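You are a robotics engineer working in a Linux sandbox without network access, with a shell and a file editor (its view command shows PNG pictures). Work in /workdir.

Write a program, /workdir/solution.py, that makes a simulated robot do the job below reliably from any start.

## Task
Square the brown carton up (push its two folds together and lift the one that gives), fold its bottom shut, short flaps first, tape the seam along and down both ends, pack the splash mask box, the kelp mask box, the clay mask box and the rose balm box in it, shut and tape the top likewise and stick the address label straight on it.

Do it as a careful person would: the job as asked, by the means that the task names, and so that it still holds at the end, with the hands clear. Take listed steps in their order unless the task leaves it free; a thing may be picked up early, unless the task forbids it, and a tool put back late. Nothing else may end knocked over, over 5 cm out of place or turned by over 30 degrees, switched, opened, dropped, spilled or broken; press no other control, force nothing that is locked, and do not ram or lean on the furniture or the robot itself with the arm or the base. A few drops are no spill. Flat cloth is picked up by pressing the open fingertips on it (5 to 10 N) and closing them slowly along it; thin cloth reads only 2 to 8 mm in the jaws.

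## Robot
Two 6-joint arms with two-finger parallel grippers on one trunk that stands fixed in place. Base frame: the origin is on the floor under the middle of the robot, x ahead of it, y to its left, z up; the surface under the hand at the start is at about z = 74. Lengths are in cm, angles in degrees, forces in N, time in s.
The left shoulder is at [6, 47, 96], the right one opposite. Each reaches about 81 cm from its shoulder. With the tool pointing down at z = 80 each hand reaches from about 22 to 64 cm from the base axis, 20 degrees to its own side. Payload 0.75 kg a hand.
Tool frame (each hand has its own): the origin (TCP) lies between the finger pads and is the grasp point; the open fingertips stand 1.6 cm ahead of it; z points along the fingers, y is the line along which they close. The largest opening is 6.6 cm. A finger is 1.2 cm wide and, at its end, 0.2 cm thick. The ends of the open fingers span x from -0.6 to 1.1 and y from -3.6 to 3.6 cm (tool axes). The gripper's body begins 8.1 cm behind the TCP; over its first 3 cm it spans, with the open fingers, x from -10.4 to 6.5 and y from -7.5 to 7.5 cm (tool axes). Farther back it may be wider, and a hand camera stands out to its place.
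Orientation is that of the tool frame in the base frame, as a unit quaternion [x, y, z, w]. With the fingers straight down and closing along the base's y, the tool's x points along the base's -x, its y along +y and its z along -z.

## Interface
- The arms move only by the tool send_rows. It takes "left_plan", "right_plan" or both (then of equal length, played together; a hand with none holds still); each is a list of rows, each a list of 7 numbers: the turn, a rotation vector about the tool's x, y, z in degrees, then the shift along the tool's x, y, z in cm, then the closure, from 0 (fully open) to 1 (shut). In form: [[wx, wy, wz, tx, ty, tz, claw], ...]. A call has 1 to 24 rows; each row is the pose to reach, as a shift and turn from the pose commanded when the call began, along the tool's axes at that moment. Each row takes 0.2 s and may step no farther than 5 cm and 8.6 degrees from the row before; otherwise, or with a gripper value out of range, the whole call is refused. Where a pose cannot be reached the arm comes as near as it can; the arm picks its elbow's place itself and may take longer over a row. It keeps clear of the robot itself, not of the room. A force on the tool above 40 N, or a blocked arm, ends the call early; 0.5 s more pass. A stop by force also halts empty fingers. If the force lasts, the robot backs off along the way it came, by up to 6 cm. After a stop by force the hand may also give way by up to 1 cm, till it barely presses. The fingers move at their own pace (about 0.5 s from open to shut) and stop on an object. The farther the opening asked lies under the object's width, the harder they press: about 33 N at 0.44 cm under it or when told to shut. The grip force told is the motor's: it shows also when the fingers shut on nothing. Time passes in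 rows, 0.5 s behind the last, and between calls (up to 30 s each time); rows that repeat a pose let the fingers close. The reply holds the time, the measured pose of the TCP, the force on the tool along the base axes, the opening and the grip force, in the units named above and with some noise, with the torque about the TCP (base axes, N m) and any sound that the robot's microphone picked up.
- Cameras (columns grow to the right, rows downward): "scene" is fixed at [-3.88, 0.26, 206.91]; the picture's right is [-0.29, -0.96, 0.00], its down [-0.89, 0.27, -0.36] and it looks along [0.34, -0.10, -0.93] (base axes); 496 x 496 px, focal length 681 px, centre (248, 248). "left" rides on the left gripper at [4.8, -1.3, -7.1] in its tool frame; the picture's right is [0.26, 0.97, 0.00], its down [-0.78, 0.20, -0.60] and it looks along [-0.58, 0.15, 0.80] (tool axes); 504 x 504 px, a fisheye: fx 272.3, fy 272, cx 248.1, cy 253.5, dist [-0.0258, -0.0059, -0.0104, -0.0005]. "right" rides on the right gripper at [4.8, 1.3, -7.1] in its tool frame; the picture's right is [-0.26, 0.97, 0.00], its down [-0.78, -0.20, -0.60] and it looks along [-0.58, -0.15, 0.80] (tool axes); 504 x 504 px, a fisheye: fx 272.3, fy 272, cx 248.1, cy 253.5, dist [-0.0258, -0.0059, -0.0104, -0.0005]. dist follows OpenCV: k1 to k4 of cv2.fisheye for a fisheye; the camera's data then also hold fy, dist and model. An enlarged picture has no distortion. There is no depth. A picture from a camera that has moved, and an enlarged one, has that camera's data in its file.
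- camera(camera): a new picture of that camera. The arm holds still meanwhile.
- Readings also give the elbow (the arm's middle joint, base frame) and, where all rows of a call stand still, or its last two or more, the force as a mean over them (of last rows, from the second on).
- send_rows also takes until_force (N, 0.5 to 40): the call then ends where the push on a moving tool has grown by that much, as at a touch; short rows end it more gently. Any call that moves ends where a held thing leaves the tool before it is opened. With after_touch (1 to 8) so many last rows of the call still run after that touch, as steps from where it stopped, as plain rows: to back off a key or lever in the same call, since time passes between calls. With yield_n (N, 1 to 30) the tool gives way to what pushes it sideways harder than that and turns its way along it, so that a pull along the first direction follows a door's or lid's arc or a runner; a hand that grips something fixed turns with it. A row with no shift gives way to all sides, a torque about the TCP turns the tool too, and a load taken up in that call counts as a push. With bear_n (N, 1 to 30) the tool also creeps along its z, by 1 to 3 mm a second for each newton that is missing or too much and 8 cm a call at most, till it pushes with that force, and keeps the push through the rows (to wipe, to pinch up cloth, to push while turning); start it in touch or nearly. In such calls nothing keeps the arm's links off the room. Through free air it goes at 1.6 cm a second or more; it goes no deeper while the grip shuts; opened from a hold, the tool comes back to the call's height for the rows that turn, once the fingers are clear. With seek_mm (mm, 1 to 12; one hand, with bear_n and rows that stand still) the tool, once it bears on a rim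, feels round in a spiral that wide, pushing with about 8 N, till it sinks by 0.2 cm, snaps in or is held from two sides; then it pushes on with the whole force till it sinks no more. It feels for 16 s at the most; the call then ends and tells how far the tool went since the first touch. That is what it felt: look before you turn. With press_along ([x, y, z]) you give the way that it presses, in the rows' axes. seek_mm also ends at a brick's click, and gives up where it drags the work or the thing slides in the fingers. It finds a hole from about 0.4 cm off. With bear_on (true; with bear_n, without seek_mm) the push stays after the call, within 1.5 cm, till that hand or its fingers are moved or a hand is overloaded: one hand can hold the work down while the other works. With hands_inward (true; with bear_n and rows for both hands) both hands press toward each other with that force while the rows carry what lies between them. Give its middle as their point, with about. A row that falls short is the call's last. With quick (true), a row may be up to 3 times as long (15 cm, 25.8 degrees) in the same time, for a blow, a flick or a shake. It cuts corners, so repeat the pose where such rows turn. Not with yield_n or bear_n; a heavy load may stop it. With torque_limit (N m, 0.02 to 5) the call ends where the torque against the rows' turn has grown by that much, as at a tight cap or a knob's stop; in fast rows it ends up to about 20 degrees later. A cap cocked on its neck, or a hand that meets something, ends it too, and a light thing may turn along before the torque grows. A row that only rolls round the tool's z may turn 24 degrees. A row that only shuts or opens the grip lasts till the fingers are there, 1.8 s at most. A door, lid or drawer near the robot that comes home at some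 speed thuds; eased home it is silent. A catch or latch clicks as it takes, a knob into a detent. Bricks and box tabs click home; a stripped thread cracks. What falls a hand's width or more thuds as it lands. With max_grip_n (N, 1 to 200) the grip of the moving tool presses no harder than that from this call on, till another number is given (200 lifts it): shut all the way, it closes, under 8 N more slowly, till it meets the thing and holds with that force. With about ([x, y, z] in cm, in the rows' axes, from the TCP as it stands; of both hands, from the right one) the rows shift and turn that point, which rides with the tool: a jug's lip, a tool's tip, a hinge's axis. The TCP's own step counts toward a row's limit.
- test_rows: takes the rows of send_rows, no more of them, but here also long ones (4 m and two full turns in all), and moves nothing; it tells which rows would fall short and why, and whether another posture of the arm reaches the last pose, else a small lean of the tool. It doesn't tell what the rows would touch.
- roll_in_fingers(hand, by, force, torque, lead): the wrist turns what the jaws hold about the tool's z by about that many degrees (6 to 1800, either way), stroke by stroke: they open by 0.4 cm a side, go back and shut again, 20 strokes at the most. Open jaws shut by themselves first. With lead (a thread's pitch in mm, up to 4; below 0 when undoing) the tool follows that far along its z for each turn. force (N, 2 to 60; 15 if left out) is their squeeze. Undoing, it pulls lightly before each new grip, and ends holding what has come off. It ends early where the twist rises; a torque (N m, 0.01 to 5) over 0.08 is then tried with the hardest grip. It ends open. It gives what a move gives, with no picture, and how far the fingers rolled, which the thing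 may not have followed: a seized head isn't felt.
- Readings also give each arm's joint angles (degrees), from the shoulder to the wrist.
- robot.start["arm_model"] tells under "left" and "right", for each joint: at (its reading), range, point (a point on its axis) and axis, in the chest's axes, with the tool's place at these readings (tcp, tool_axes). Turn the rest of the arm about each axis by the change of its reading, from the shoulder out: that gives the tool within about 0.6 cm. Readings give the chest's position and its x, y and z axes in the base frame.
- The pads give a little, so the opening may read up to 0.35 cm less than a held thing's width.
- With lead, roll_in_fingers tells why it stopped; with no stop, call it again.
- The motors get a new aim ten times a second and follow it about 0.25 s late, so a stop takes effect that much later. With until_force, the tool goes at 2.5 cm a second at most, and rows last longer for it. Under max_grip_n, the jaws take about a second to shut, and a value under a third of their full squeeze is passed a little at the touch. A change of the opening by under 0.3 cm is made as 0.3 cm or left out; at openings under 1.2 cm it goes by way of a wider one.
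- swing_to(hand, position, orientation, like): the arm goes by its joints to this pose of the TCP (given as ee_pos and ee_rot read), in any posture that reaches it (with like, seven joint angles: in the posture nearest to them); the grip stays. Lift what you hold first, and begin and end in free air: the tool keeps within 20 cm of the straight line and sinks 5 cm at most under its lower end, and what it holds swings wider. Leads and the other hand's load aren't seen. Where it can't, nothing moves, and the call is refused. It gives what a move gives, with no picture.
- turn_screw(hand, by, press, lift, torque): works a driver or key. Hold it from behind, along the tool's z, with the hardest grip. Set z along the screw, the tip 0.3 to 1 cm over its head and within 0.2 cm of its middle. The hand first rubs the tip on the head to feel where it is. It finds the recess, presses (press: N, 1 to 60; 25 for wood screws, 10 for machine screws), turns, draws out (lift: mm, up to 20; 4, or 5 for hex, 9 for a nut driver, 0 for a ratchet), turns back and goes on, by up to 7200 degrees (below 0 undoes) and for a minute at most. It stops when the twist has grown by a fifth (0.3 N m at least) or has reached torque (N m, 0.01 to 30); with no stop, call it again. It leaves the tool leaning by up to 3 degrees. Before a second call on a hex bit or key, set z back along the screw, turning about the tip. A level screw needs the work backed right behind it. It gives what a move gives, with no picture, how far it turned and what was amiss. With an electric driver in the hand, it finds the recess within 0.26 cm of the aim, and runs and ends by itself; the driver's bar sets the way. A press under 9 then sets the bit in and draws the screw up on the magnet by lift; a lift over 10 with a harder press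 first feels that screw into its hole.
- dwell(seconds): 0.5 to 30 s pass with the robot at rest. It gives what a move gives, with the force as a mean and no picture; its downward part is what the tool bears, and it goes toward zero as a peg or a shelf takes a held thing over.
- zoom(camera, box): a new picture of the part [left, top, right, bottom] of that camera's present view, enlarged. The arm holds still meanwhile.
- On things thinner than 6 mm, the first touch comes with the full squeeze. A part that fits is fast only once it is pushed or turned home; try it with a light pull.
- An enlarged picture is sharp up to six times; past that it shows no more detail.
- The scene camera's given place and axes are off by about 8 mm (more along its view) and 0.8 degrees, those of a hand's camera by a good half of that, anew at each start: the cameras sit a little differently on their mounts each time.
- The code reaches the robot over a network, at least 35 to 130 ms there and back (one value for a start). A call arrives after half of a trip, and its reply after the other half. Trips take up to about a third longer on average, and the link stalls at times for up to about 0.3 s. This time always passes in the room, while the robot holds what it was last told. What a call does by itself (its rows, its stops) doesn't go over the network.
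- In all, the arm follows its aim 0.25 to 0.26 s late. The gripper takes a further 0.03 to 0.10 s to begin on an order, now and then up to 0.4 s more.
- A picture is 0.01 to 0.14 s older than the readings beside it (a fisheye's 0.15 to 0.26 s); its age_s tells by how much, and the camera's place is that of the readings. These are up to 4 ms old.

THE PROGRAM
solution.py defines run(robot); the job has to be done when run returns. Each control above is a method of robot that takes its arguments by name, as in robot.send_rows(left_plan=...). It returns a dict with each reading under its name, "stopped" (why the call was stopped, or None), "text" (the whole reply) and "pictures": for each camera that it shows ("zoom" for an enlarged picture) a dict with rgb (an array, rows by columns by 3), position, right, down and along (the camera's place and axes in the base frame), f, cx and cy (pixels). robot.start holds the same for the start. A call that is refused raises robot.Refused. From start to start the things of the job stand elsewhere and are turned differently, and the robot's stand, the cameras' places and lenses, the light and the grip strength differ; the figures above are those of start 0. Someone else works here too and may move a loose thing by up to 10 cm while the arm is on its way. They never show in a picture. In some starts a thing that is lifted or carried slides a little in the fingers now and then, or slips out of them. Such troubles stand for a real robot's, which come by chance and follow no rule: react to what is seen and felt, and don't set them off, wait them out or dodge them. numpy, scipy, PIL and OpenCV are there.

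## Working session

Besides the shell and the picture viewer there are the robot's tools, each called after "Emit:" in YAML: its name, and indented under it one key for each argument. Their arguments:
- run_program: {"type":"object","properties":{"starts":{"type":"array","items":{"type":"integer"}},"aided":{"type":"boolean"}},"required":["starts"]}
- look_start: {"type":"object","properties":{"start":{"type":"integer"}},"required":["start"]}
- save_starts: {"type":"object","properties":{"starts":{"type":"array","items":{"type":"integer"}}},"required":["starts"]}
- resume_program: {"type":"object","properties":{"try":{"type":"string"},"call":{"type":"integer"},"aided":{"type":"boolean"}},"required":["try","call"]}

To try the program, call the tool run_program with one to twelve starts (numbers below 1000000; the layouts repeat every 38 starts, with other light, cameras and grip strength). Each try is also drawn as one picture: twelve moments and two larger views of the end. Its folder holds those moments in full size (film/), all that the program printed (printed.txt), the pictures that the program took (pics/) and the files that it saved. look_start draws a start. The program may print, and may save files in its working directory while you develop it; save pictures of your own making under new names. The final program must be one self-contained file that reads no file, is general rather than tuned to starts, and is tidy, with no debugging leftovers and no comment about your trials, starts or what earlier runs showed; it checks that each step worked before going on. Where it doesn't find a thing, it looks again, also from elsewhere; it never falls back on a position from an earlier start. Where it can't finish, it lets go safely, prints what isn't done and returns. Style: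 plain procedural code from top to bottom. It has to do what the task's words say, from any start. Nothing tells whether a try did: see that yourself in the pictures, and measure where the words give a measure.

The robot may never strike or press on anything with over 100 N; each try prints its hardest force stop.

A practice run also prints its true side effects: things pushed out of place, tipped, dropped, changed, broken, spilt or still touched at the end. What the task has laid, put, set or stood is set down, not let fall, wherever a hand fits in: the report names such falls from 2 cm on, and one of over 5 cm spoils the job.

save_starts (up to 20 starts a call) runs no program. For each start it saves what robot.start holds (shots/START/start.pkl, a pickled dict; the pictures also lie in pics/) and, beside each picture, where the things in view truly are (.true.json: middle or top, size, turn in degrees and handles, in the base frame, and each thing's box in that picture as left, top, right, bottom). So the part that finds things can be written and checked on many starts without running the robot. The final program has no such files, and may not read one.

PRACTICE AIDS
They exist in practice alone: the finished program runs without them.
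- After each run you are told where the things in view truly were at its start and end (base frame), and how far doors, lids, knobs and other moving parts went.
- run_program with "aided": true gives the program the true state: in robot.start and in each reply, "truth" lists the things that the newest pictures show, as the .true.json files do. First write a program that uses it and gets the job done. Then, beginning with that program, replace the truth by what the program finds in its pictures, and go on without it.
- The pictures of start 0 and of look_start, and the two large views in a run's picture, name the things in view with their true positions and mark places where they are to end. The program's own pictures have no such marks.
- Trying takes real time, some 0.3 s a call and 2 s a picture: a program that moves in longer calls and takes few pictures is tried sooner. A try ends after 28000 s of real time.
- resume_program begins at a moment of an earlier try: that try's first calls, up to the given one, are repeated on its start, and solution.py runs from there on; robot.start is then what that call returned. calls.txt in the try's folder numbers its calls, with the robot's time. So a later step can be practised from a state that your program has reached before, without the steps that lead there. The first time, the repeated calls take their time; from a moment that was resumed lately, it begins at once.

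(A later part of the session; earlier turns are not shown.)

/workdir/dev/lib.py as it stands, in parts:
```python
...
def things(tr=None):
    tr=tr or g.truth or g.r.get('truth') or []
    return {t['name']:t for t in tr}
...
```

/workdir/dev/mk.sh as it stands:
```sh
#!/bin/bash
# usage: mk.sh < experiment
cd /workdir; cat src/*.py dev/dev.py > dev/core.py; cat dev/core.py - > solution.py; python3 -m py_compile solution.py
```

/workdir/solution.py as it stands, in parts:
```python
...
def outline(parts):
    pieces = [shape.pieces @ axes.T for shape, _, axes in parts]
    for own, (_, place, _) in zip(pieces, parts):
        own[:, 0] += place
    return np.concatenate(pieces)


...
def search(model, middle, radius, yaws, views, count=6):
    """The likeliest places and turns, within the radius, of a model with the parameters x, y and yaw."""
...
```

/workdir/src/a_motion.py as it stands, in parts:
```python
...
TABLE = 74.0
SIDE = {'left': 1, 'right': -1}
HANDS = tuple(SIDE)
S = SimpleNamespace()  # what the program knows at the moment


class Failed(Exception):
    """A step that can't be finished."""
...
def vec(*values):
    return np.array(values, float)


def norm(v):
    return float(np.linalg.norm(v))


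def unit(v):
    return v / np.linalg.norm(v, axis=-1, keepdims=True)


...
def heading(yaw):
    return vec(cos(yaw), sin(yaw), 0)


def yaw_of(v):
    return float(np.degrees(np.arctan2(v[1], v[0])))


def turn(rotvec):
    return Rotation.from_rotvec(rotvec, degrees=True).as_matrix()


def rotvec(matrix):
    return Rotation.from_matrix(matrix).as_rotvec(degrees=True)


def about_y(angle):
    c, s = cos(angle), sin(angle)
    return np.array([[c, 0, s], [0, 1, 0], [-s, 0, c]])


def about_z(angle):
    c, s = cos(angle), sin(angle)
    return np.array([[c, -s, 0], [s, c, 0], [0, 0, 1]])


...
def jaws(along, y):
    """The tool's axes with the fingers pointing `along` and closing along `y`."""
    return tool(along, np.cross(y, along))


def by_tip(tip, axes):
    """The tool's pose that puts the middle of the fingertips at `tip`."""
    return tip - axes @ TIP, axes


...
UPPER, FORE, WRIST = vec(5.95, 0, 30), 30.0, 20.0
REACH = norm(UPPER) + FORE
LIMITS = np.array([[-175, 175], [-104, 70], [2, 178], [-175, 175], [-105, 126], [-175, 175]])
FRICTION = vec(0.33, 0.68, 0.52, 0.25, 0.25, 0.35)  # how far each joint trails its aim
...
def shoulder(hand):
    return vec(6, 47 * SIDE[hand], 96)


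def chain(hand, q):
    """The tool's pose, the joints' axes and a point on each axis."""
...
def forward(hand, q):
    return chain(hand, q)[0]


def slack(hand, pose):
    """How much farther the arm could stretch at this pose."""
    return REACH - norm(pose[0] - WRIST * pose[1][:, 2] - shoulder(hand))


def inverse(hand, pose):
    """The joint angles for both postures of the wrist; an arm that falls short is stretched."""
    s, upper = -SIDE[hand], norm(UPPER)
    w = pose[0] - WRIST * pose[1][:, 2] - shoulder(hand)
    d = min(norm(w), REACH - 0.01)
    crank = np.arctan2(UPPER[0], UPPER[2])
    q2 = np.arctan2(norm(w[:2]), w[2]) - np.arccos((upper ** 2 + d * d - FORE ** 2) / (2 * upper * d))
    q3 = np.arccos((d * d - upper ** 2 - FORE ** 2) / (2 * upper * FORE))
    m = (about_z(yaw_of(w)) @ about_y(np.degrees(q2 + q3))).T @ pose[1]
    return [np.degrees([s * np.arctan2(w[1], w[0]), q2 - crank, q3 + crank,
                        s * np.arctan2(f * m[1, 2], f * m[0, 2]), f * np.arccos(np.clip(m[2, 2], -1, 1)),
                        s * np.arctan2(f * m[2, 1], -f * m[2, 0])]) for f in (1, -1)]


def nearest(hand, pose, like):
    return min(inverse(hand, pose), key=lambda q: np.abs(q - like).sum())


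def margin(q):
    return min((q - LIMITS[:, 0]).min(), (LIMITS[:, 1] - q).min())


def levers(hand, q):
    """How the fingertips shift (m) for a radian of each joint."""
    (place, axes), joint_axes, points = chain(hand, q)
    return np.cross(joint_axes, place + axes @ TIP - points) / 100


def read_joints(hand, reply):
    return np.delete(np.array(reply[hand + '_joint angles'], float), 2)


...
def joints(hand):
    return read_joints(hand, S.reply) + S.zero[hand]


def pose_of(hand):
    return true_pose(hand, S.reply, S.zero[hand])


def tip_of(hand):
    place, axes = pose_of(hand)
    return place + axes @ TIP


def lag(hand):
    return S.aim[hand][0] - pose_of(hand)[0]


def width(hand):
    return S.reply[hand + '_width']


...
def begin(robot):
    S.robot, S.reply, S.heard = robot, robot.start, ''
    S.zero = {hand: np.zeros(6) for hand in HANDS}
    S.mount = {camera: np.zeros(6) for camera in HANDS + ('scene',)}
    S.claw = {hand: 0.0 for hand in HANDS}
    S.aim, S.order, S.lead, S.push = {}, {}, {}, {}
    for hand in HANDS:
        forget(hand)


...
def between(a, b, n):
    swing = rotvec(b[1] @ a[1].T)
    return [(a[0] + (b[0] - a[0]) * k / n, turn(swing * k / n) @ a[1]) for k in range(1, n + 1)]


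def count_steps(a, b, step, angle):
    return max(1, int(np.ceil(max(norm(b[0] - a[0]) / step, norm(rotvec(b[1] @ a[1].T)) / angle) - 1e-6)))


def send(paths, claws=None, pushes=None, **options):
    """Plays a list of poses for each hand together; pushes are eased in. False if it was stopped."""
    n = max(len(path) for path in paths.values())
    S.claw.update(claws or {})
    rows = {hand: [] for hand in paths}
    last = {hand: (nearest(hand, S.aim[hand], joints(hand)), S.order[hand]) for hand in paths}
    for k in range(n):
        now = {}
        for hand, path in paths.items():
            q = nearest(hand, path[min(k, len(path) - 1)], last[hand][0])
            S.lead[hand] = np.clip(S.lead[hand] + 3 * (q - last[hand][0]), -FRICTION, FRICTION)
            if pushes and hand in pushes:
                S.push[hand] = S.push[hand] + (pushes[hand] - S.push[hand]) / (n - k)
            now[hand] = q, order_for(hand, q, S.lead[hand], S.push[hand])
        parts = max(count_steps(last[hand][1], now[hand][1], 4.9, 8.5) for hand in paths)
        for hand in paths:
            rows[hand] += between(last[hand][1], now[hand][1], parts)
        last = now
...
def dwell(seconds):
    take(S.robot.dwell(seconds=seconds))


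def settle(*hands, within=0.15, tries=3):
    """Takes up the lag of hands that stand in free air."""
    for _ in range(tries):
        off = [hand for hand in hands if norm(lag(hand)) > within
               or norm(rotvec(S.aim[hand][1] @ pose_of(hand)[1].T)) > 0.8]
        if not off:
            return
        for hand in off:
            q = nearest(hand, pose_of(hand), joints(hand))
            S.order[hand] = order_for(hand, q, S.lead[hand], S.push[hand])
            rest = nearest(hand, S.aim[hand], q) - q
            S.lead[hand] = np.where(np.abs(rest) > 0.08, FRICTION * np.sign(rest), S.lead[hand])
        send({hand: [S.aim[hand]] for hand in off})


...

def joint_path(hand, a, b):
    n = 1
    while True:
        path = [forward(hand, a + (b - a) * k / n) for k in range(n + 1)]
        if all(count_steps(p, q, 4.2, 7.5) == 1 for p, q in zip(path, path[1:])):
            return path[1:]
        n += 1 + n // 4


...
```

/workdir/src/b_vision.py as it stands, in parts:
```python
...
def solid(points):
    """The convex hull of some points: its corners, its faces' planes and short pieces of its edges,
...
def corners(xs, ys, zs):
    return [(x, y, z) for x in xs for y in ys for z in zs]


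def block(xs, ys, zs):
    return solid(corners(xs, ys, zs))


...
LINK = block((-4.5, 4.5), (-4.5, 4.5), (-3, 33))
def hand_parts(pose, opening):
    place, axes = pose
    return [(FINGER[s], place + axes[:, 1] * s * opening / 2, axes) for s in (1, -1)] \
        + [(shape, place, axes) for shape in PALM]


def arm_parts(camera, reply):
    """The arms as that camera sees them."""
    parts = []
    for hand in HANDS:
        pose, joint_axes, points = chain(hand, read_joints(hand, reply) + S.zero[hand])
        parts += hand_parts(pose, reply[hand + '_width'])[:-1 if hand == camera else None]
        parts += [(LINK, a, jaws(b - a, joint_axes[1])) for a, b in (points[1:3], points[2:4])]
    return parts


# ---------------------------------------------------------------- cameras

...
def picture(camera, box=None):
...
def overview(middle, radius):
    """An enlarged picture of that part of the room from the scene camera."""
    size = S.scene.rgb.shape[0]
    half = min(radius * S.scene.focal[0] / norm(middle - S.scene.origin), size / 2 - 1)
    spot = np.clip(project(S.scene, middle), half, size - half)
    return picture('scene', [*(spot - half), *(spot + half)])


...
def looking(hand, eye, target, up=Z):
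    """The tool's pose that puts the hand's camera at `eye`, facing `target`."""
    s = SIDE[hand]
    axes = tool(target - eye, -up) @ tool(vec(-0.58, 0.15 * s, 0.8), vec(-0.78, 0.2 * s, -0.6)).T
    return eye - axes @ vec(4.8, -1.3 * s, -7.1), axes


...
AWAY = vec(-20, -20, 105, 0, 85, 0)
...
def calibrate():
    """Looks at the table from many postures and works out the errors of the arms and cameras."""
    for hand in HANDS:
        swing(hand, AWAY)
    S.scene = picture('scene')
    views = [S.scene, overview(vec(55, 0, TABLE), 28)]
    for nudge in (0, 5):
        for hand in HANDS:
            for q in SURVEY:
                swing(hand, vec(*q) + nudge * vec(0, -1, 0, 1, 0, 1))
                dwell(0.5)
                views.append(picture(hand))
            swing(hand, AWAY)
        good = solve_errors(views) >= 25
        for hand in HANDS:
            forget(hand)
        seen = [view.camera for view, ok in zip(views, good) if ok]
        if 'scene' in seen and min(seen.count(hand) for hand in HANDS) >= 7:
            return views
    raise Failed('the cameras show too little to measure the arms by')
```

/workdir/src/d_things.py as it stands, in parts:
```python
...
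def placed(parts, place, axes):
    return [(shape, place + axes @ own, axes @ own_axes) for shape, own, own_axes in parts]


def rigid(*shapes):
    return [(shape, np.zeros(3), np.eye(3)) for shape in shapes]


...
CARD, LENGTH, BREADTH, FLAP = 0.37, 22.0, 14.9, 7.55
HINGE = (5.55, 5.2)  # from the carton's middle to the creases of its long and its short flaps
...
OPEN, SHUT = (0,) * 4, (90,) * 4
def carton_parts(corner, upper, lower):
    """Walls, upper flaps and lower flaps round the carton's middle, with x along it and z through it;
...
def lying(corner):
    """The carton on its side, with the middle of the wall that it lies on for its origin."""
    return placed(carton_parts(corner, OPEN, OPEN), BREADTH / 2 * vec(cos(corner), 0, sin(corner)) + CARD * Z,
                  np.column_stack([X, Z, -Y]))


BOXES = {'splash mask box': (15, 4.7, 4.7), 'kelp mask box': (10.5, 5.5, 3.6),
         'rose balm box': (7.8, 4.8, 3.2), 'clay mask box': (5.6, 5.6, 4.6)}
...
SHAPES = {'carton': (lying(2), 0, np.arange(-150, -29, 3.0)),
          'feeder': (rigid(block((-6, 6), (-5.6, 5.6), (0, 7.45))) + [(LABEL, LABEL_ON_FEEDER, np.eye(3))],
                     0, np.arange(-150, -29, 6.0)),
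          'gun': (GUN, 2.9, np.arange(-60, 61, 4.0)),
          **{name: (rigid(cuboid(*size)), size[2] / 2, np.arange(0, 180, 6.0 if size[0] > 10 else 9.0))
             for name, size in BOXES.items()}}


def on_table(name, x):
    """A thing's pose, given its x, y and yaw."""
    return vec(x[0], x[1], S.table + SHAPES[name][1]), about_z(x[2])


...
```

```bash
cd /workdir && for r in 034 035; do echo "== $r"; sed -n '/^def run/,$p' runs/${r}_start*/solution.py; done; cut -c1-140 runs/034_start*/printed.txt | grep -v " C\[" | head -20
```

```text
== 034
def run(robot):
    load(robot,'/workdir/runs/032_start24/state.pkl')
    c,yaw=carton0(24);P=cframe(c,yaw)
    both([(pos('left')+12*Z,None)],[(pos('right')+12*Z,None)],claws={'left':1,'right':1})
    TL=frame(azel(-90,68),y=X);TR=frame(azel(90,64),y=X)
    TL=best('left',P(-13,0,3),[TL,TL@FLIP])[0];TR=best('right',P(28,-3,3),[TR,TR@FLIP])[0]
    print(TL,TR)
    oL=TL@V(.25,0,1.6);oR=TR@V(.25,0,1.6)
    pl=P(-13,0);pr=P(27.9,-2)
    jmove('left',pl-oL+V(0,0,10),TL);jmove('right',pr-oR+V(0,0,10),TR)
    both([(pl-oL+V(0,0,1.5),None)],[(pr-oR+V(0,0,1.5),None)]);settle('left','right')
    for dz in (.9,.6,.3,0,-.3,-.6):
        both([(pl-oL+dz*Z,None)],[(pr-oR+dz*Z,None)],step=.3);status('left',dz);status('right',dz)
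    z0={h:pos(h)[2] for h in SIDE};print(z0['left']+oL[2],z0['right']+oR[2])
    g.z0=z0;g.k=dict(TL=TL,TR=TR,oL=oL,oR=oR)
    both([(V(*(pl-oL)[:2],z0['left']+.7),None)],[(V(*(pr-oR)[:2],z0['right']+1),None)],step=.3)
    L=V(*(P(-11.5,0)-oL)[:2],z0['left']+.12);R=V(*(P(26.4,-2)-oR)[:2],z0['right']+.4)
    both([(L+1.2*Y,None)],[(R-1.2*Y,None)],step=.3);settle('left','right',tol=.08);status('left');status('right')
    save();tell()
    both([(L-1.0*Y,None)],[(R+1.0*Y,None)],step=.3);status('left');status('right');pic('left');pic('right');tell()
    L=V(*pos('left')[:2],L[2]);R=V(*pos('right')[:2],R[2])
    for f in (8,14,20):
        both([(L,None)],[(R,None)],hold=2,push={'left':-f*Y,'right':f*Y});status('left');status('right');tell()
    for a,f in ((4,20),(7,20),(12,16),(20,10),(30,7),(45,5)):
        r=np.radians(a)
        both([(L,None)],[(R+V(0,14.9*(1-np.cos(r)),14.9*(np.sin(r)-.035)),None)],step=.5,hold=1,push={'left':-f*Y,'right':f*Y});status('left');status('right');tell()
    pic('left');pic('right');save('s45')
== 035
def run(robot):
    load(robot,'/workdir/runs/034_start24/state.pkl')
    c,yaw=carton0(24);P=cframe(c,yaw);z0=g.z0;oL=g.k['oL'];oR=g.k['oR']
    L=V(*(P(-11.5,0)-oL)[:2],z0['left']+.12);R=V(*(P(26.4,-2)-oR)[:2],z0['right']+.4)
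    both([(L-1.0*Y,None)],[(R+1.0*Y,None)],step=.3)
    L=V(*pos('left')[:2],L[2]);R=V(*pos('right')[:2],R[2])
    both([(L,None)],[(R,None)],hold=4,push={'left':-18*Y,'right':18*Y});status('left');status('right');tell()
    for a,f in ((4,18),(7,18),(10,18),(14,14),(20,10),(30,8),(45,6),(58,6)):
        r=np.radians(a);C=V(0,14.9*(1-np.cos(r)),14.9*(np.sin(r)-.035));d=unit(V(0,36.9,0)-C)
        both([(L,None)],[(R+C,None)],step=.5,hold=1,push={'left':-f*d*V(1,1,0),'right':f*d});status('left');status('right');tell()
    save();pic('left');pic('right')
[[ 0.    1.    0.  ]
 [ 0.93  0.   -0.37]
 [-0.37  0.   -0.93]] [[ 0.   -1.    0.  ]
 [-0.9  -0.    0.44]
 [-0.44 -0.   -0.9 ]]
0.9 t42.9 l p[46.6   9.91 76.73] e[ 0.4  -0.16  0.25] r[-0.6 -0.1  0.6] F[-1.1  2.   1.1] w0.0 g23.0 q[ 36.  46.  80.  26.  43. -71.] 
0.9 t42.9 r p[ 43.98 -31.64  76.33] e[-0.22  0.04 -0.12] r[-0.1  0.5 -0.2] F[ 0.  -1.1  1.1] w0.0 g21.1 q[  10.   32.  112.   42.   40. -113
0.6 t43.8 l p[46.51  9.99 76.35] e[ 0.31 -0.08  0.17] r[-0.3  0.1  0.5] F[-1.4  1.7  0.8] w0.0 g23.2 q[ 36.  46.  80.  26.  43. -71.] 
0.6 t43.8 r p[ 43.94 -31.66  76.05] e[-0.26  0.02 -0.1 ] r[-0.1  0.5 -0.2] F[0.  0.  1.1] w0.0 g21.5 q[  10.   32.  112.   42.   40. -114.] 
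0.3 t44.6 l p[46.55  9.97 76.12] e[ 0.35 -0.1   0.24] r[-0.3 -0.1  0.4] F[-1.5  1.9  3.1] w0.0 g23.9 q[ 36.  46.  80.  26.  43. -71.] 
0.3 t44.6 r p[ 43.86 -31.65  75.75] e[-0.34  0.03 -0.1 ] r[-0.1  0.8 -0.2] F[-3.1 -0.7  2. ] w0.0 g21.8 q[  10.   32.  112.   42.   40. -114
0 t45.5 l p[46.56  9.97 76.11] e[ 0.36 -0.1   0.53] r[-0.5 -0.1  0.4] F[-4.7  3.7  5.4] w0.0 g23.2 q[ 36.  46.  80.  27.  43. -72.] 
0 t45.5 r p[ 44.06 -31.52  75.61] e[-0.14  0.16  0.06] r[ 0.2 -0.1  0.1] F[-1.1 -1.2  1.2] w0.0 g21.6 q[  10.   33.  112.   43.   39. -115.]
-0.3 t46.4 l p[46.59  9.96 76.1 ] e[ 0.39 -0.11  0.82] r[-0.6 -0.   0.4] F[-6.7  6.1 11. ] w0.0 g24.2 q[ 36.  46.  80.  27.  43. -72.] 
-0.3 t46.4 r p[ 44.09 -31.5   75.58] e[-0.11  0.18  0.33] r[0.4 0.1 0.1] F[-6.7 -3.5 12.1] w0.0 g21.3 q[  10.   33.  112.   44.   39. -116.]
-0.6 t47.2 l p[46.61  9.96 76.08] e[ 0.41 -0.11  1.1 ] r[-0.7 -0.   0.4] F[-9.4  9.1 14.4] w0.0 g23.5 q[ 36.  47.  80.  27.  43. -72.] 
-0.6 t47.2 r p[ 44.13 -31.54  75.55] e[-0.07  0.14  0.6 ] r[0.6 0.2 0.1] F[-11.   -6.3  18.6] w0.0 g21.9 q[  10.   33.  111.   44.   40. -11
74.50285418433916 74.00233673922406
 t53.1 l p[46.18  9.55 76.21] e[-0.02 -0.22  0.01] r[-0.3 -0.1  0.3] F[ 3.  -1.6 -1.4] w0.0 g23.3 q[ 37.  46.  80.  26.  43. -71.] 
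 t53.1 r p[ 44.46 -31.35  76.03] e[0.26 0.03 0.08] r[ 0.1 -0.3  0.1] F[-1.7 -0.6  1.4] w0.0 g22.1 q[  10.   32.  111.   43.   40. -114.] 
```

```bash
cd /workdir && python3 - <<'E'
s=open('src/a_motion.py').read()
# one posture of the wrist only
a=s.index('def inverse(');b=s.index('def margin(')
s=s[:a]+'''def inverse(hand, pose):
    """The joint angles, with the wrist bent the usual way; an arm that falls short is stretched."""
    s, upper = -SIDE[hand], norm(UPPER)
    w = pose[0] - WRIST * pose[1][:, 2] - shoulder(hand)
    d = min(norm(w), REACH - 0.01)
    crank = np.arctan2(UPPER[0], UPPER[2])
    q2 = np.arctan2(norm(w[:2]), w[2]) - np.arccos((upper ** 2 + d * d - FORE ** 2) / (2 * upper * d))
    q3 = np.arccos((d * d - upper ** 2 - FORE ** 2) / (2 * upper * FORE))
    m = (about_z(yaw_of(w)) @ about_y(np.degrees(q2 + q3))).T @ pose[1]
    return np.degrees([s * np.arctan2(w[1], w[0]), q2 - crank, q3 + crank, s * np.arctan2(m[1, 2], m[0, 2]),
                       np.arccos(np.clip(m[2, 2], -1, 1)), s * np.arctan2(m[2, 1], -m[2, 0])])


'''+s[b:]
a=s.index('def margin(');b=s.index('def levers(')
s=s[:a]+'''def leeway(hand, poses):
    """How far the arm keeps from its limits on the way through these poses; 5 degrees count as 1 cm."""
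    path = poses[:1] + [p for a, b in zip(poses, poses[1:]) for p in between(a, b, count_steps(a, b, 12, 25))]
    q = np.array([inverse(hand, pose) for pose in path])
    if np.abs(np.diff(q, axis=0)).max(initial=0) > 100:
        return -10
    return min((q - LIMITS[:, 0]).min() / 5, (LIMITS[:, 1] - q).min() / 5, *(slack(hand, pose) for pose in path))


def leaning(hand, tip, axes):
    """The pose with the fingertips at `tip`, leant toward the shoulder as far as the reach asks for."""
    pivot = unit(np.cross(tip - shoulder(hand), axes[:, 2]))
    for angle in range(26):
        pose = by_tip(tip, turn(-angle * pivot) @ axes)
        if slack(hand, pose) > 2.5:
            break
    return pose


'''+s[b:]
s=s.replace("[-175, 175], [-105, 126], [-175, 175]])","[-175, 175], [12, 126], [-175, 175]])")
s=s.replace("nearest(hand, S.aim[hand], joints(hand))","inverse(hand, S.aim[hand])").replace("nearest(hand, path[min(k, len(path) - 1)], last[hand][0])","inverse(hand, path[min(k, len(path) - 1)])")
s=s.replace("nearest(hand, pose_of(hand), joints(hand))","inverse(hand, pose_of(hand))").replace("nearest(hand, S.aim[hand], q)","inverse(hand, S.aim[hand])")
a=s.index('def joint_path(')
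s=s[:a]+'''def joint_path(hand, postures):
    """The poses on the way from the hand's aim through these postures, straight in the joints."""
    path, a = [], inverse(hand, S.aim[hand])
    for b in postures:
        n, part = 0, None
        while not part or any(count_steps(p, q, 4.2, 7.5) > 1 for p, q in zip(part, part[1:])):
            n += 1 + n // 4
            part = [forward(hand, a + (b - a) * k / n) for k in range(n + 1)]
        path, a = path + part[1:], b
    return path


def swing(postures):
    """Goes through free air by the joints; each hand has a list of postures."""
    if not send({hand: joint_path(hand, own) for hand, own in postures.items()}):
        raise Failed('a hand met something on its way')
'''
s=s.replace("    S.aim, S.order, S.lead, S.push = {}, {}, {}, {}\n","    S.load = {hand: [] for hand in HANDS}\n    S.aim, S.order, S.lead, S.push = {}, {}, {}, {}\n")
s=s.replace("np.cross(tip - shoulder(hand), axes[:, 2]))\n    for angle in range(26):\n        pose = by_tip(tip, turn(-angle * pivot) @ axes)","np.cross(axes[:, 2], tip - shoulder(hand)))\n    for angle in range(26):\n        pose = by_tip(tip, turn(angle * pivot) @ axes)")
open('src/a_motion.py','w').write(s)
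s=open('src/b_vision.py').read()
s=s.replace("""    for hand in HANDS:
        swing(hand, AWAY)
    S.scene""","""    swing({hand: [AWAY] for hand in HANDS})
    S.scene""").replace("swing(hand, vec(*q) + nudge * vec(0, -1, 0, 1, 0, 1))","swing({hand: [vec(*q) + nudge * vec(0, -1, 0, 1, 0, 1)]})").replace("            swing(hand, AWAY)\n","            swing({hand: [AWAY]})\n")
open('src/b_vision.py','w').write(s)

s=open('src/d_things.py').read()
a=s.index('def on_table(')
s=s[:a]+'''STANCES = {'on its side': 0, 'on its flaps': HINGE[0] + FLAP, 'upright': HINGE[0] + CARD / 2}


def carton_shape(stance, corner, upper):
    if stance == 'on its side':
        return lying(corner)
    return carton_parts(corner, upper, OPEN if stance == 'on its flaps' else SHUT)


def on_table(name, x):
    """A thing's pose, given its x, y and yaw."""
    return vec(x[0], x[1], S.table + S.shape[name][1]), about_z(x[2])


def model_of(name):
    return lambda x: placed(S.shape[name][0], *on_table(name, x))


def note(name, x):
    S.spot[name] = vec(*x[:3])
    S.parts[name] = model_of(name)(x)


def note_carton(x, stance, corner, upper):
    S.stance, S.corner, S.upper = stance, corner, list(upper)
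    S.shape['carton'] = carton_shape(stance, corner, upper), STANCES[stance], x[2] + np.arange(-45, 46, 3.0)
    note('carton', x)


def others(*names):
    return [part for name, parts in S.parts.items() if name not in names for part in parts]


# ---------------------------------------------------------------- keeping clear

def cloud(parts):
    return np.vstack([outline(parts)[:, 0]] + [place + shape.corners @ axes.T for shape, place, axes in parts])


def gaps(points, parts):
    """How far each point is from the nearest of the parts, at the least."""
    gap = np.full(points.shape[:-1], np.inf)
    for shape, place, axes in parts:
        gap = np.minimum(gap, ((points - place) @ (axes @ shape.planes[:, :3].T) + shape.planes[:, 3]).max(-1))
    return gap


def gap_between(a, b):
    return min(gaps(cloud(a), b).min(), gaps(cloud(b), a).min()) if a and b else np.inf


def clearance(parts, around):
    """How far the parts keep from those around them, the table and the robot's platform."""
    points = cloud(parts)
    return min(gap_between(parts, around), points[:, 2].min() - S.table,
               np.maximum(points[:, 0] - 17, points[:, 2] - 84).min())


def limb(hand, pose):
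    """The hand at this pose, with its forearm and with what it holds."""
    return hand_parts(pose, width(hand)) + placed(S.load[hand], *pose) + links(hand, inverse(hand, pose))[1:]


def raised(q, by):
    return q + by * vec(0, -1, 0.3, 0, 0, 0)


def travel(hand, pose):
    """Takes a hand to a pose by the joints, as high as it must to keep clear of everything."""
    other = HANDS[hand == 'left']
    around = others() + limb(other, S.aim[other]) + links(other, joints(other))
    start, goal = inverse(hand, S.aim[hand]), inverse(hand, pose)
    needed = min(2.5, *(clearance(limb(hand, end), around) - 0.3 for end in (S.aim[hand], pose)))
    ways = [[]] + [way for by in (10, 22, 35) for way in (
        [raised(start, by)], [raised(goal, by)], [raised(start, by), raised(goal, by)])]
    for way in ways + [[raised(start, 30), AWAY, raised(goal, 30)]]:
        if all(clearance(limb(hand, p), around) > needed for p in joint_path(hand, way + [goal])):
            swing({hand: way + [goal]})
            return
    raise Failed(f'the {hand} hand has no free way')


def park(*hands):
    for hand in hands:
        travel(hand, forward(hand, AWAY))


# ---------------------------------------------------------------- finding things

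ZONES = [vec(48, y, TABLE) for y in (20, -20, -58)]
FOUND = 0.42  # the support that a thing has where it truly is, at the least


def watching(hand, target, back, height, side=0):
    """A pose from which the hand's camera sees the target, from about its shoulder's side."""
    toward = heading(yaw_of(shoulder(hand) - target) + side)
    return looking(hand, target + back * toward + height * Z, target, toward)


def look_round(middle, radius, sides):
    """Pictures of a part of the table from the scene camera and from the nearer hand."""
    park(*HANDS)
    views, hand = [overview(middle, radius + 6)], HANDS[middle[1] < 0]
    for side in sides:
        poses = [watching(hand, middle, back, 42, side) for back in range(12, 40, 3)]
        travel(hand, next((pose for pose in poses if leeway(hand, [pose]) > 1), poses[-1]))
        dwell(0.5)
        views.append(picture(hand))
    park(hand)
    return middle, radius, views


def find(name, zones):
    """Searches zones of the table, each a middle, a radius and pictures, for a thing."""
    model, around, results = model_of(name), others(name), [(None, 0)]
    views = [view for zone in zones for view in zone[2]]
    for middle, radius, pictures in zones:
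        for guess in search(model, middle, radius, S.shape[name][2], pictures[:2]):
            x, support = fit(model, guess, (0.5, 0.5, 4), views, around, (1, 0.2))
            if np.mean(gaps(cloud(model(x)), around) < 0.3) < 0.1:
                results.append((x, support))
    x, support = max(results, key=lambda result: result[1])
    if support > FOUND:
        note(name, x)
    return support > FOUND


def seek(name):
    """Looks for a thing near where it was, then all over the table from other sides."""
    if name in S.spot and find(name, [look_round(vec(*S.spot[name][:2], S.table), 16, (-50, 50))]):
        return
    if not find(name, [look_round(middle, 24, (0, 80, -80)) for middle in ZONES]):
        raise Failed(f'the {name} is not to be seen')


def confirm(name, views):
    """Measures a thing anew. False if it had gone from its place and had to be sought."""
    x, support = fit(model_of(name), S.spot[name], (0.7, 0.7, 4), views, others(name))
    if support > FOUND:
        note(name, x)
    else:
        seek(name)
    return support > FOUND


def glance(target, radius, *hands):
    dwell(0.5)
    return [overview(target, radius)] + [picture(hand) for hand in hands]


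def other_things():
    """Hulls round the landmarks that belong to none of the job's things."""
    points = S.landmarks[(np.abs(S.landmarks - vec(60, 0, S.table + 16)) < vec(40, 90, 15.5)).all(1)]
    points = points[gaps(points, others()) > 2]
    group = connected_components(np.linalg.norm(points - points[:, None], axis=2) < 7, False)[1]
    rim = np.array(corners((-1.5, 1.5), (-1.5, 1.5), (1.5,)))
    tops = [(points[group == k][:, None] + rim).reshape(-1, 3) for k in np.flatnonzero(np.bincount(group) > 3)]
    hulls = [np.vstack([top, top * vec(1, 1, 0) + S.table * Z]) for top in tops]
    return rigid(*(solid(hull[ConvexHull(hull).vertices]) for hull in hulls))


def survey():
    """Finds the job's things, the table's height and near edge, and what else stands about."""
    S.table, S.shape, S.spot, S.parts = TABLE, dict(SHAPES), {}, {}
    views = calibrate()
    zones = [look_round(middle, 24, (-50, 50)) for middle in ZONES]
    for name in SHAPES:
        if not find(name, zones[1:] if name == 'gun' else zones[:2]):
            seek(name)
    fresh = [view for zone in zones for view in zone[2]]
    S.table += np.median([fit(lambda x: placed(model_of(name)(x), x[3] * Z, np.eye(3)), (*S.spot[name], 0),
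                              (0.1, 0.1, 0.5, 0.3), views + fresh, others(name))[0][3] for name in SHAPES])
    for name in SHAPES:
        confirm(name, fresh)
    note_carton(S.spot['carton'], 'on its side', 2, OPEN)
    rim = block((0, 0.01), (-65, 10), (-0.01, 0))
    S.near = max((fit(lambda x: [(rim, vec(x[0], 0, S.table), about_z(x[1]))], (x, 0), (0.6, 1),
                      views + fresh, others(), (1, 0.2)) for x in np.arange(20, 37, 1.5)),
                 key=lambda result: result[1])[0][0]
    points = cloud(others())
    S.span = points[:, 1].min(), points[:, 1].max() + 4
    S.parts['others'] = other_things()
'''
s=s.replace("for name, size in BOXES.items()}}\n\n\nSTANCES","for name, size in BOXES.items()}}\nSTANCES")
s=s.replace("HANDS[middle[1] < 0]","'left' if middle[1] > 0 else 'right'").replace("HANDS[hand == 'left']","OTHER[hand]")
open('src/d_things.py','w').write(s)
s=open('src/a_motion.py').read()
s=s.replace("HANDS = tuple(SIDE)\n","HANDS = tuple(SIDE)\nOTHER = {'left': 'right', 'right': 'left'}\n")
open('src/a_motion.py','w').write(s)
s=open('src/b_vision.py').read()
a=s.index('def arm_parts(');b=s.index('# ---------------------------------------------------------------- cameras')
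s=s[:a]+'''def links(hand, q):
    _, joint_axes, points = chain(hand, q)
    return [(LINK, a, jaws(b - a, joint_axes[1])) for a, b in (points[1:3], points[2:4])]


def arm_parts(camera, reply):
    """The arms as that camera sees them."""
    parts = []
    for hand in HANDS:
        q = read_joints(hand, reply) + S.zero[hand]
        parts += hand_parts(forward(hand, q), reply[hand + '_width'])[:-1 if hand == camera else None]
        parts += links(hand, q)
    return parts


'''+s[b:]
open('src/b_vision.py','w').write(s)
E
cat > dev/dev.py <<'E'


# ======== dev only
import pickle,time,os
np.set_printoptions(precision=2,suppress=True,linewidth=170)
def save(name='state'):
    dwell(.5);pickle.dump({k:v for k,v in S.__dict__.items() if k not in ('robot','reply')},open(name+'.pkl','wb'));print('SAVED',name,S.reply['t'])
def load(robot,path):
    S.__dict__.update(pickle.load(open('/workdir/runs/'+path+'.pkl','rb')));S.robot=robot;S.reply=robot.start
    if 'left_ee_pos' not in S.reply: dwell(.5)
def slim(v):
    return SimpleNamespace(**{k:x for k,x in v.__dict__.items() if k not in ('tone','depth')})
def truth(cams=('scene',)):
    t={}
    for c in cams: t.update({k['name']:k for k in S.robot.camera(camera=c).get('truth') or []})
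    return t
def log(*a):
    with open('log.txt','a') as f: print(*a,file=f)
def tell(tag='',cams=('scene',)):
    t=truth(cams);o=[]
    for n,v in t.items():
        w=n.split()
        if n=='brown carton': o.insert(0,f"C{v['centre']}y{v['yaw']:.0f}t{v['tilt']}")
        elif n.startswith('brown carton') and 'now' in v and abs(v['now'])>1.5: o.append(''.join(k[0] for k in [w[2].replace('back','k')]+w[3:])+f"={v['now']:.0f}")
    log(tag,S.reply['t'],' '.join(o[:1]+sorted(o[1:])))
def status(h,tag=''):
    log(f"{tag} t{S.reply['t']} {h[0]} tip{tip_of(h)} lag{lag(h)} r{rotvec(pose_of(h)[1]@S.aim[h][1].T).round(1)} push{S.push[h].round(1)} F{vec(*S.reply[h+'_contact_force'])} w{width(h)} q{joints(h).round(0)}",(S.reply['stopped'] or '')[:30])
_take=take
def take(r):
    _take(r)
    odd={k:v for k,v in r.items() if k not in ('text','pictures','truth','t') and v is not None and not any(w in k for w in ('ee_','force','torque','width','joint','elbow','chest','still press','stops so far','stopped in'))}
    if odd and odd!={'heard':'rip'}: log('  !',r['t'],str(odd)[:170])
_fit=fit
def fit(*a,**k):
    r=_fit(*a,**k);S.last_fit=r;return r
_confirm=confirm
def confirm(name,views):
    x=S.spot[name];ok=_confirm(name,views);log('confirm',S.reply['t'],name[:6],ok,S.spot[name],'d',S.spot[name]-x,'%.2f'%S.last_fit[1]);return ok
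E
sed -i 's#python3 -m py_compile solution.py#python3 -m py_compile solution.py; python3 -m pyflakes solution.py 2>/dev/null | grep -i undefined#' dev/mk.sh
cat > dev/at.sh <<'E'
#!/bin/bash
# at.sh RUN : call numbers of the saved states
cd /workdir/runs/$1; grep SAVED printed.txt | while read a n t; do echo $n $t call $(awk -v t=$t '{for(i=1;i<=NF;i++) if($i+0==t && i>1){c=$1}} END{print c}' calls.txt); done
E
chmod +x dev/at.sh; tail -3 runs/070_start24/calls.txt | cut -c1-150
dev/mk.sh <<'E'
def run(robot):
    begin(robot);survey();log(S.table,S.near,S.span,[len(p[0].planes) for p in S.parts['others']]);save()
E
```

```text
107 161.2 s camera
108 166.7 s send_rows
109 168.4 s send_rows
```

Emit:
run_program:
  starts: [24,9,12]
  aided: true

```text
start 24: the program ran to its end; ended at 198 s after 108 calls; force stops 0; side effects: none; picture: runs/071_start24/film.png
truly, at the start (base frame, cm): brown carton middle [46.2, -3.3, 74.2], turned -90.0 degrees; splash mask box middle [47.6, 17.2, 76.3], turned 78.0 degrees; brown carton inside top [41.2, -3.3, 81.8], turned -90.0 degrees; kelp mask box middle [65.0, 14.0, 75.8], turned 129.0 degrees; clay mask box middle [46.6, 33.3, 76.3], turned -170.0 degrees; rose balm box middle [32.3, 23.3, 75.6], turned 86.0 degrees; address label middle [57.7, 27.8, 81.5], turned -90.0 degrees; brown carton front bottom flap middle [36.8, -3.3, 74.2], turned to 0.0 degrees (shut 90.0, open 0.0); brown carton back bottom flap middle [36.8, -18.2, 75.1], turned to 0.0 degrees (shut 90.0, open 0.0); brown carton left bottom flap middle [37.2, 0.3, 74.8], turned to 0.0 degrees (shut 90.0, open 0.0); brown carton back wall middle [46.2, -18.2, 75.1], turned to 178.0 degrees (shut 90.0, open 0.0); brown carton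 left wall middle [46.2, 0.3, 74.8], turned to 2.0 degrees (shut 90.0, open 0.0); label feeder middle [60.3, 27.7, 77.7], turned -90.0 degrees; small pink bowl middle [38.2, 51.7, 75.8], turned -90.0 degrees; brown carton front top flap middle [55.6, -3.3, 74.2], turned to 0.0 degrees (shut 90.0, open 0.0); brown carton left top flap middle [55.2, 0.3, 74.8], turned to 0.0 degrees (shut 90.0, open 0.0)
truly, at the end (base frame, cm): brown carton middle [46.2, -3.3, 74.2], turned -90.0 degrees; splash mask box middle [47.6, 17.2, 76.3], turned 78.0 degrees; brown carton inside top [41.2, -3.3, 81.8], turned -90.0 degrees; kelp mask box middle [65.0, 14.0, 75.8], turned 129.0 degrees; clay mask box middle [46.6, 33.3, 76.3], turned -170.0 degrees; rose balm box middle [32.3, 23.3, 75.6], turned 86.0 degrees; address label middle [57.7, 27.8, 81.5], turned -90.0 degrees; kelp oil vial middle [34.7, 59.2, 76.8], turned -90.0 degrees; pink massage stone middle [48.2, 56.8, 78.5], turned -90.0 degrees; small pink bowl middle [38.2, 51.7, 75.8], turned -90.0 degrees; white clay brush middle [54.5, 56.7, 81.0], turned -90.0 degrees; jade face roller middle [60.1, 56.8, 80.8], turned -90.0 degrees; red tape gun middle [48.6, -44.4, 76.9], turned 10.0 degrees; drying stand middle [53.7, 56.7, 75.5], turned -90.0 degrees; bamboo tray middle [47.7, 75.2, 75.5], turned -90.0 degrees
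truly, parts that move: brown carton front bottom flap turns from 90 (shut) to 0 (open) degrees: 0 at the start, 0 to 0 on the way, 0 at the end; brown carton back bottom flap turns from 90 (shut) to 0 (open) degrees: 0 at the start, 0 to 0 on the way, 0 at the end; brown carton left bottom flap turns from 90 (shut) to 0 (open) degrees: 0 at the start, 0 to 0 on the way, 0 at the end; brown carton back wall turns from 90 (shut) to 0 (open) degrees: 178 at the start, 178 to 178 on the way, 178 at the end; brown carton left wall turns from 90 (shut) to 0 (open) degrees: 2 at the start, 2 to 2 on the way, 2 at the end; brown carton front top flap turns from 90 (shut) to 0 (open) degrees: 0 at the start, 0 to 0 on the way, 0 at the end; brown carton left top flap turns from 90 (shut) to 0 (open) degrees: 0 at the start, 0 to 0 on the way, 0 at the end; brown carton back top flap turns from 90 (shut) to 0 (open) degrees: 0 at the start, 0 to 0 on the way, 0 at the end
SAVED state 197.8

start 9: the program ran to its end; ended at 198 s after 108 calls; force stops 0; side effects: none; picture: runs/071_start9/film.png
truly, at the start (base frame, cm): brown carton middle [45.2, -33.2, 74.2], turned -79.0 degrees; splash mask box middle [36.7, -11.5, 76.3], turned -5.0 degrees; brown carton inside top [40.3, -34.1, 81.8], turned -79.0 degrees; kelp mask box middle [58.1, -8.1, 75.8], turned 170.0 degrees; clay mask box middle [42.9, 2.9, 76.3], turned -45.0 degrees; rose balm box middle [32.9, 10.0, 75.6], turned -100.0 degrees; address label middle [54.6, 7.0, 81.5], turned -96.0 degrees; brown carton back bottom flap middle [38.8, -49.7, 75.1], turned to 0.0 degrees (shut 90.0, open 0.0); brown carton back wall middle [48.0, -47.9, 75.1], turned to 178.0 degrees (shut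 90.0, open 0.0); small pink bowl middle [38.2, 26.7, 75.8], turned -90.0 degrees; brown carton front bottom flap middle [36.0, -34.9, 74.2], turned to 0.0 degrees (shut 90.0, open 0.0); label feeder middle [57.2, 6.7, 77.7], turned -96.0 degrees; brown carton left bottom flap middle [35.7, -31.4, 74.8], turned to 0.0 degrees (shut 90.0, open 0.0); brown carton left wall middle [44.5, -29.7, 74.8], turned to 2.0 degrees (shut 90.0, open 0.0); brown carton back top flap middle [57.2, -46.2, 75.1], turned to 0.0 degrees (shut 90.0, open 0.0); brown carton front top flap middle [54.4, -31.4, 74.2], turned to 0.0 degrees (shut 90.0, open 0.0)
truly, at the end (base frame, cm): brown carton middle [45.2, -33.2, 74.2], turned -79.0 degrees; splash mask box middle [36.7, -11.5, 76.3], turned -5.0 degrees; brown carton inside top [40.3, -34.1, 81.8], turned -79.0 degrees; kelp mask box middle [58.1, -8.1, 75.8], turned 170.0 degrees; clay mask box middle [42.9, 2.9, 76.3], turned -45.0 degrees; rose balm box middle [32.9, 10.0, 75.6], turned -100.0 degrees; address label middle [54.6, 7.0, 81.5], turned -96.0 degrees; brown carton back bottom flap middle [38.8, -49.7, 75.1], turned to 0.0 degrees (shut 90.0, open 0.0); brown carton back wall middle [48.0, -47.9, 75.1], turned to 178.0 degrees (shut 90.0, open 0.0); bamboo tray middle [47.7, 50.2, 75.5], turned -90.0 degrees; kelp oil vial middle [34.7, 34.2, 76.8], turned -90.0 degrees; brown carton front bottom flap middle [36.0, -34.9, 74.2], turned to 0.0 degrees (shut 90.0, open 0.0); pink massage stone middle [48.2, 31.8, 78.5], turned -90.0 degrees; white clay brush middle [54.5, 31.7, 81.0], turned -90.0 degrees; brown carton left bottom flap middle [35.7, -31.4, 74.8], turned to 0.0 degrees (shut 90.0, open 0.0); brown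 carton back top flap middle [57.2, -46.2, 75.1], turned to 0.0 degrees (shut 90.0, open 0.0)
truly, parts that move: brown carton back bottom flap turns from 90 (shut) to 0 (open) degrees: 0 at the start, 0 to 0 on the way, 0 at the end; brown carton back wall turns from 90 (shut) to 0 (open) degrees: 178 at the start, 178 to 178 on the way, 178 at the end; brown carton front bottom flap turns from 90 (shut) to 0 (open) degrees: 0 at the start, 0 to 0 on the way, 0 at the end; brown carton left bottom flap turns from 90 (shut) to 0 (open) degrees: 0 at the start, 0 to 0 on the way, 0 at the end; brown carton left wall turns from 90 (shut) to 0 (open) degrees: 2 at the start, 2 to 2 on the way, 2 at the end; brown carton back top flap turns from 90 (shut) to 0 (open) degrees: 0 at the start, 0 to 0 on the way, 0 at the end; brown carton front top flap turns from 90 (shut) to 0 (open) degrees: 0 at the start, 0 to 0 on the way, 0 at the end; brown carton left top flap turns from 90 (shut) to 0 (open) degrees: 0 at the start, 0 to 0 on the way, 0 at the end
SAVED state 197.5

start 12: the program ran to its end; ended at 196 s after 108 calls; force stops 0; side effects: none; picture: runs/071_start12/film.png
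truly, at the start (base frame, cm): splash mask box middle [43.1, 3.4, 76.3], turned -2.0 degrees; brown carton inside top [42.9, -13.6, 81.8], turned -103.0 degrees; kelp mask box middle [60.5, 5.1, 75.8], turned 178.0 degrees; clay mask box middle [57.4, 21.7, 76.3], turned 19.0 degrees; rose balm box middle [47.7, 12.7, 75.6], turned 165.0 degrees; address label middle [66.9, 16.2, 81.5], turned -83.0 degrees; brown carton left bottom flap middle [39.7, -9.3, 74.8], turned to 0.0 degrees (shut 90.0, open 0.0); brown carton front bottom flap middle [38.6, -12.6, 74.2], turned to 0.0 degrees (shut 90.0, open 0.0); brown carton back bottom flap middle [35.1, -27.2, 75.1], turned to 0.0 degrees (shut 90.0, open 0.0); brown carton left wall middle [48.5, -11.3, 74.8], turned to 2.0 degrees (shut 90.0, open 0.0); brown carton back wall middle [44.2, -29.4, 75.1], turned to 178.0 degrees (shut 90.0, open 0.0); brown carton left top flap middle [57.3, -13.4, 74.8], turned to 0.0 degrees (shut 90.0, open 0.0); brown carton front top flap middle [56.8, -16.9, 74.2], turned to 0.0 degrees (shut 90.0, open 0.0)
truly, at the end (base frame, cm): splash mask box middle [43.1, 3.4, 76.3], turned -2.0 degrees; brown carton inside top [42.9, -13.6, 81.8], turned -103.0 degrees; kelp mask box middle [60.5, 5.1, 75.8], turned 178.0 degrees; clay mask box middle [57.4, 21.7, 76.3], turned 19.0 degrees; rose balm box middle [47.7, 12.7, 75.6], turned 165.0 degrees; address label middle [66.9, 16.2, 81.5], turned -83.0 degrees; kelp oil vial middle [39.7, 49.2, 76.8], turned -90.0 degrees; pink massage stone middle [53.2, 46.8, 78.5], turned -90.0 degrees; small pink bowl middle [43.2, 41.7, 75.8], turned -90.0 degrees; white clay brush middle [59.5, 46.7, 81.0], turned -90.0 degrees;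 bamboo tray middle [52.7, 65.2, 75.5], turned -90.0 degrees; jade face roller middle [65.1, 46.8, 80.8], turned -90.0 degrees; drying stand middle [58.7, 46.7, 75.5], turned -90.0 degrees; brown carton right bottom flap middle [34.7, -30.7, 74.4], turned to -0.0 degrees (shut 90.0, open 0.0); brown carton right wall middle [43.4, -32.8, 74.4], turned to 2.0 degrees (shut 90.0, open 0.0)
truly, parts that move: brown carton left bottom flap turns from 90 (shut) to 0 (open) degrees: 0 at the start, 0 to 0 on the way, 0 at the end; brown carton front bottom flap turns from 90 (shut) to 0 (open) degrees: 0 at the start, 0 to 0 on the way, 0 at the end; brown carton back bottom flap turns from 90 (shut) to 0 (open) degrees: 0 at the start, 0 to 0 on the way, 0 at the end; brown carton left wall turns from 90 (shut) to 0 (open) degrees: 2 at the start, 2 to 2 on the way, 2 at the end; brown carton back wall turns from 90 (shut) to 0 (open) degrees: 178 at the start, 178 to 178 on the way, 178 at the end; brown carton left top flap turns from 90 (shut) to 0 (open) degrees: 0 at the start, 0 to 0 on the way, 0 at the end; brown carton front top flap turns from 90 (shut) to 0 (open) degrees: 0 at the start, 0 to 0 on the way, 0 at the end; brown carton back top flap turns from 90 (shut) to 0 (open) degrees: 0 at the start, 0 to 0 on the way, 0 at the end
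SAVED state 196.2
```

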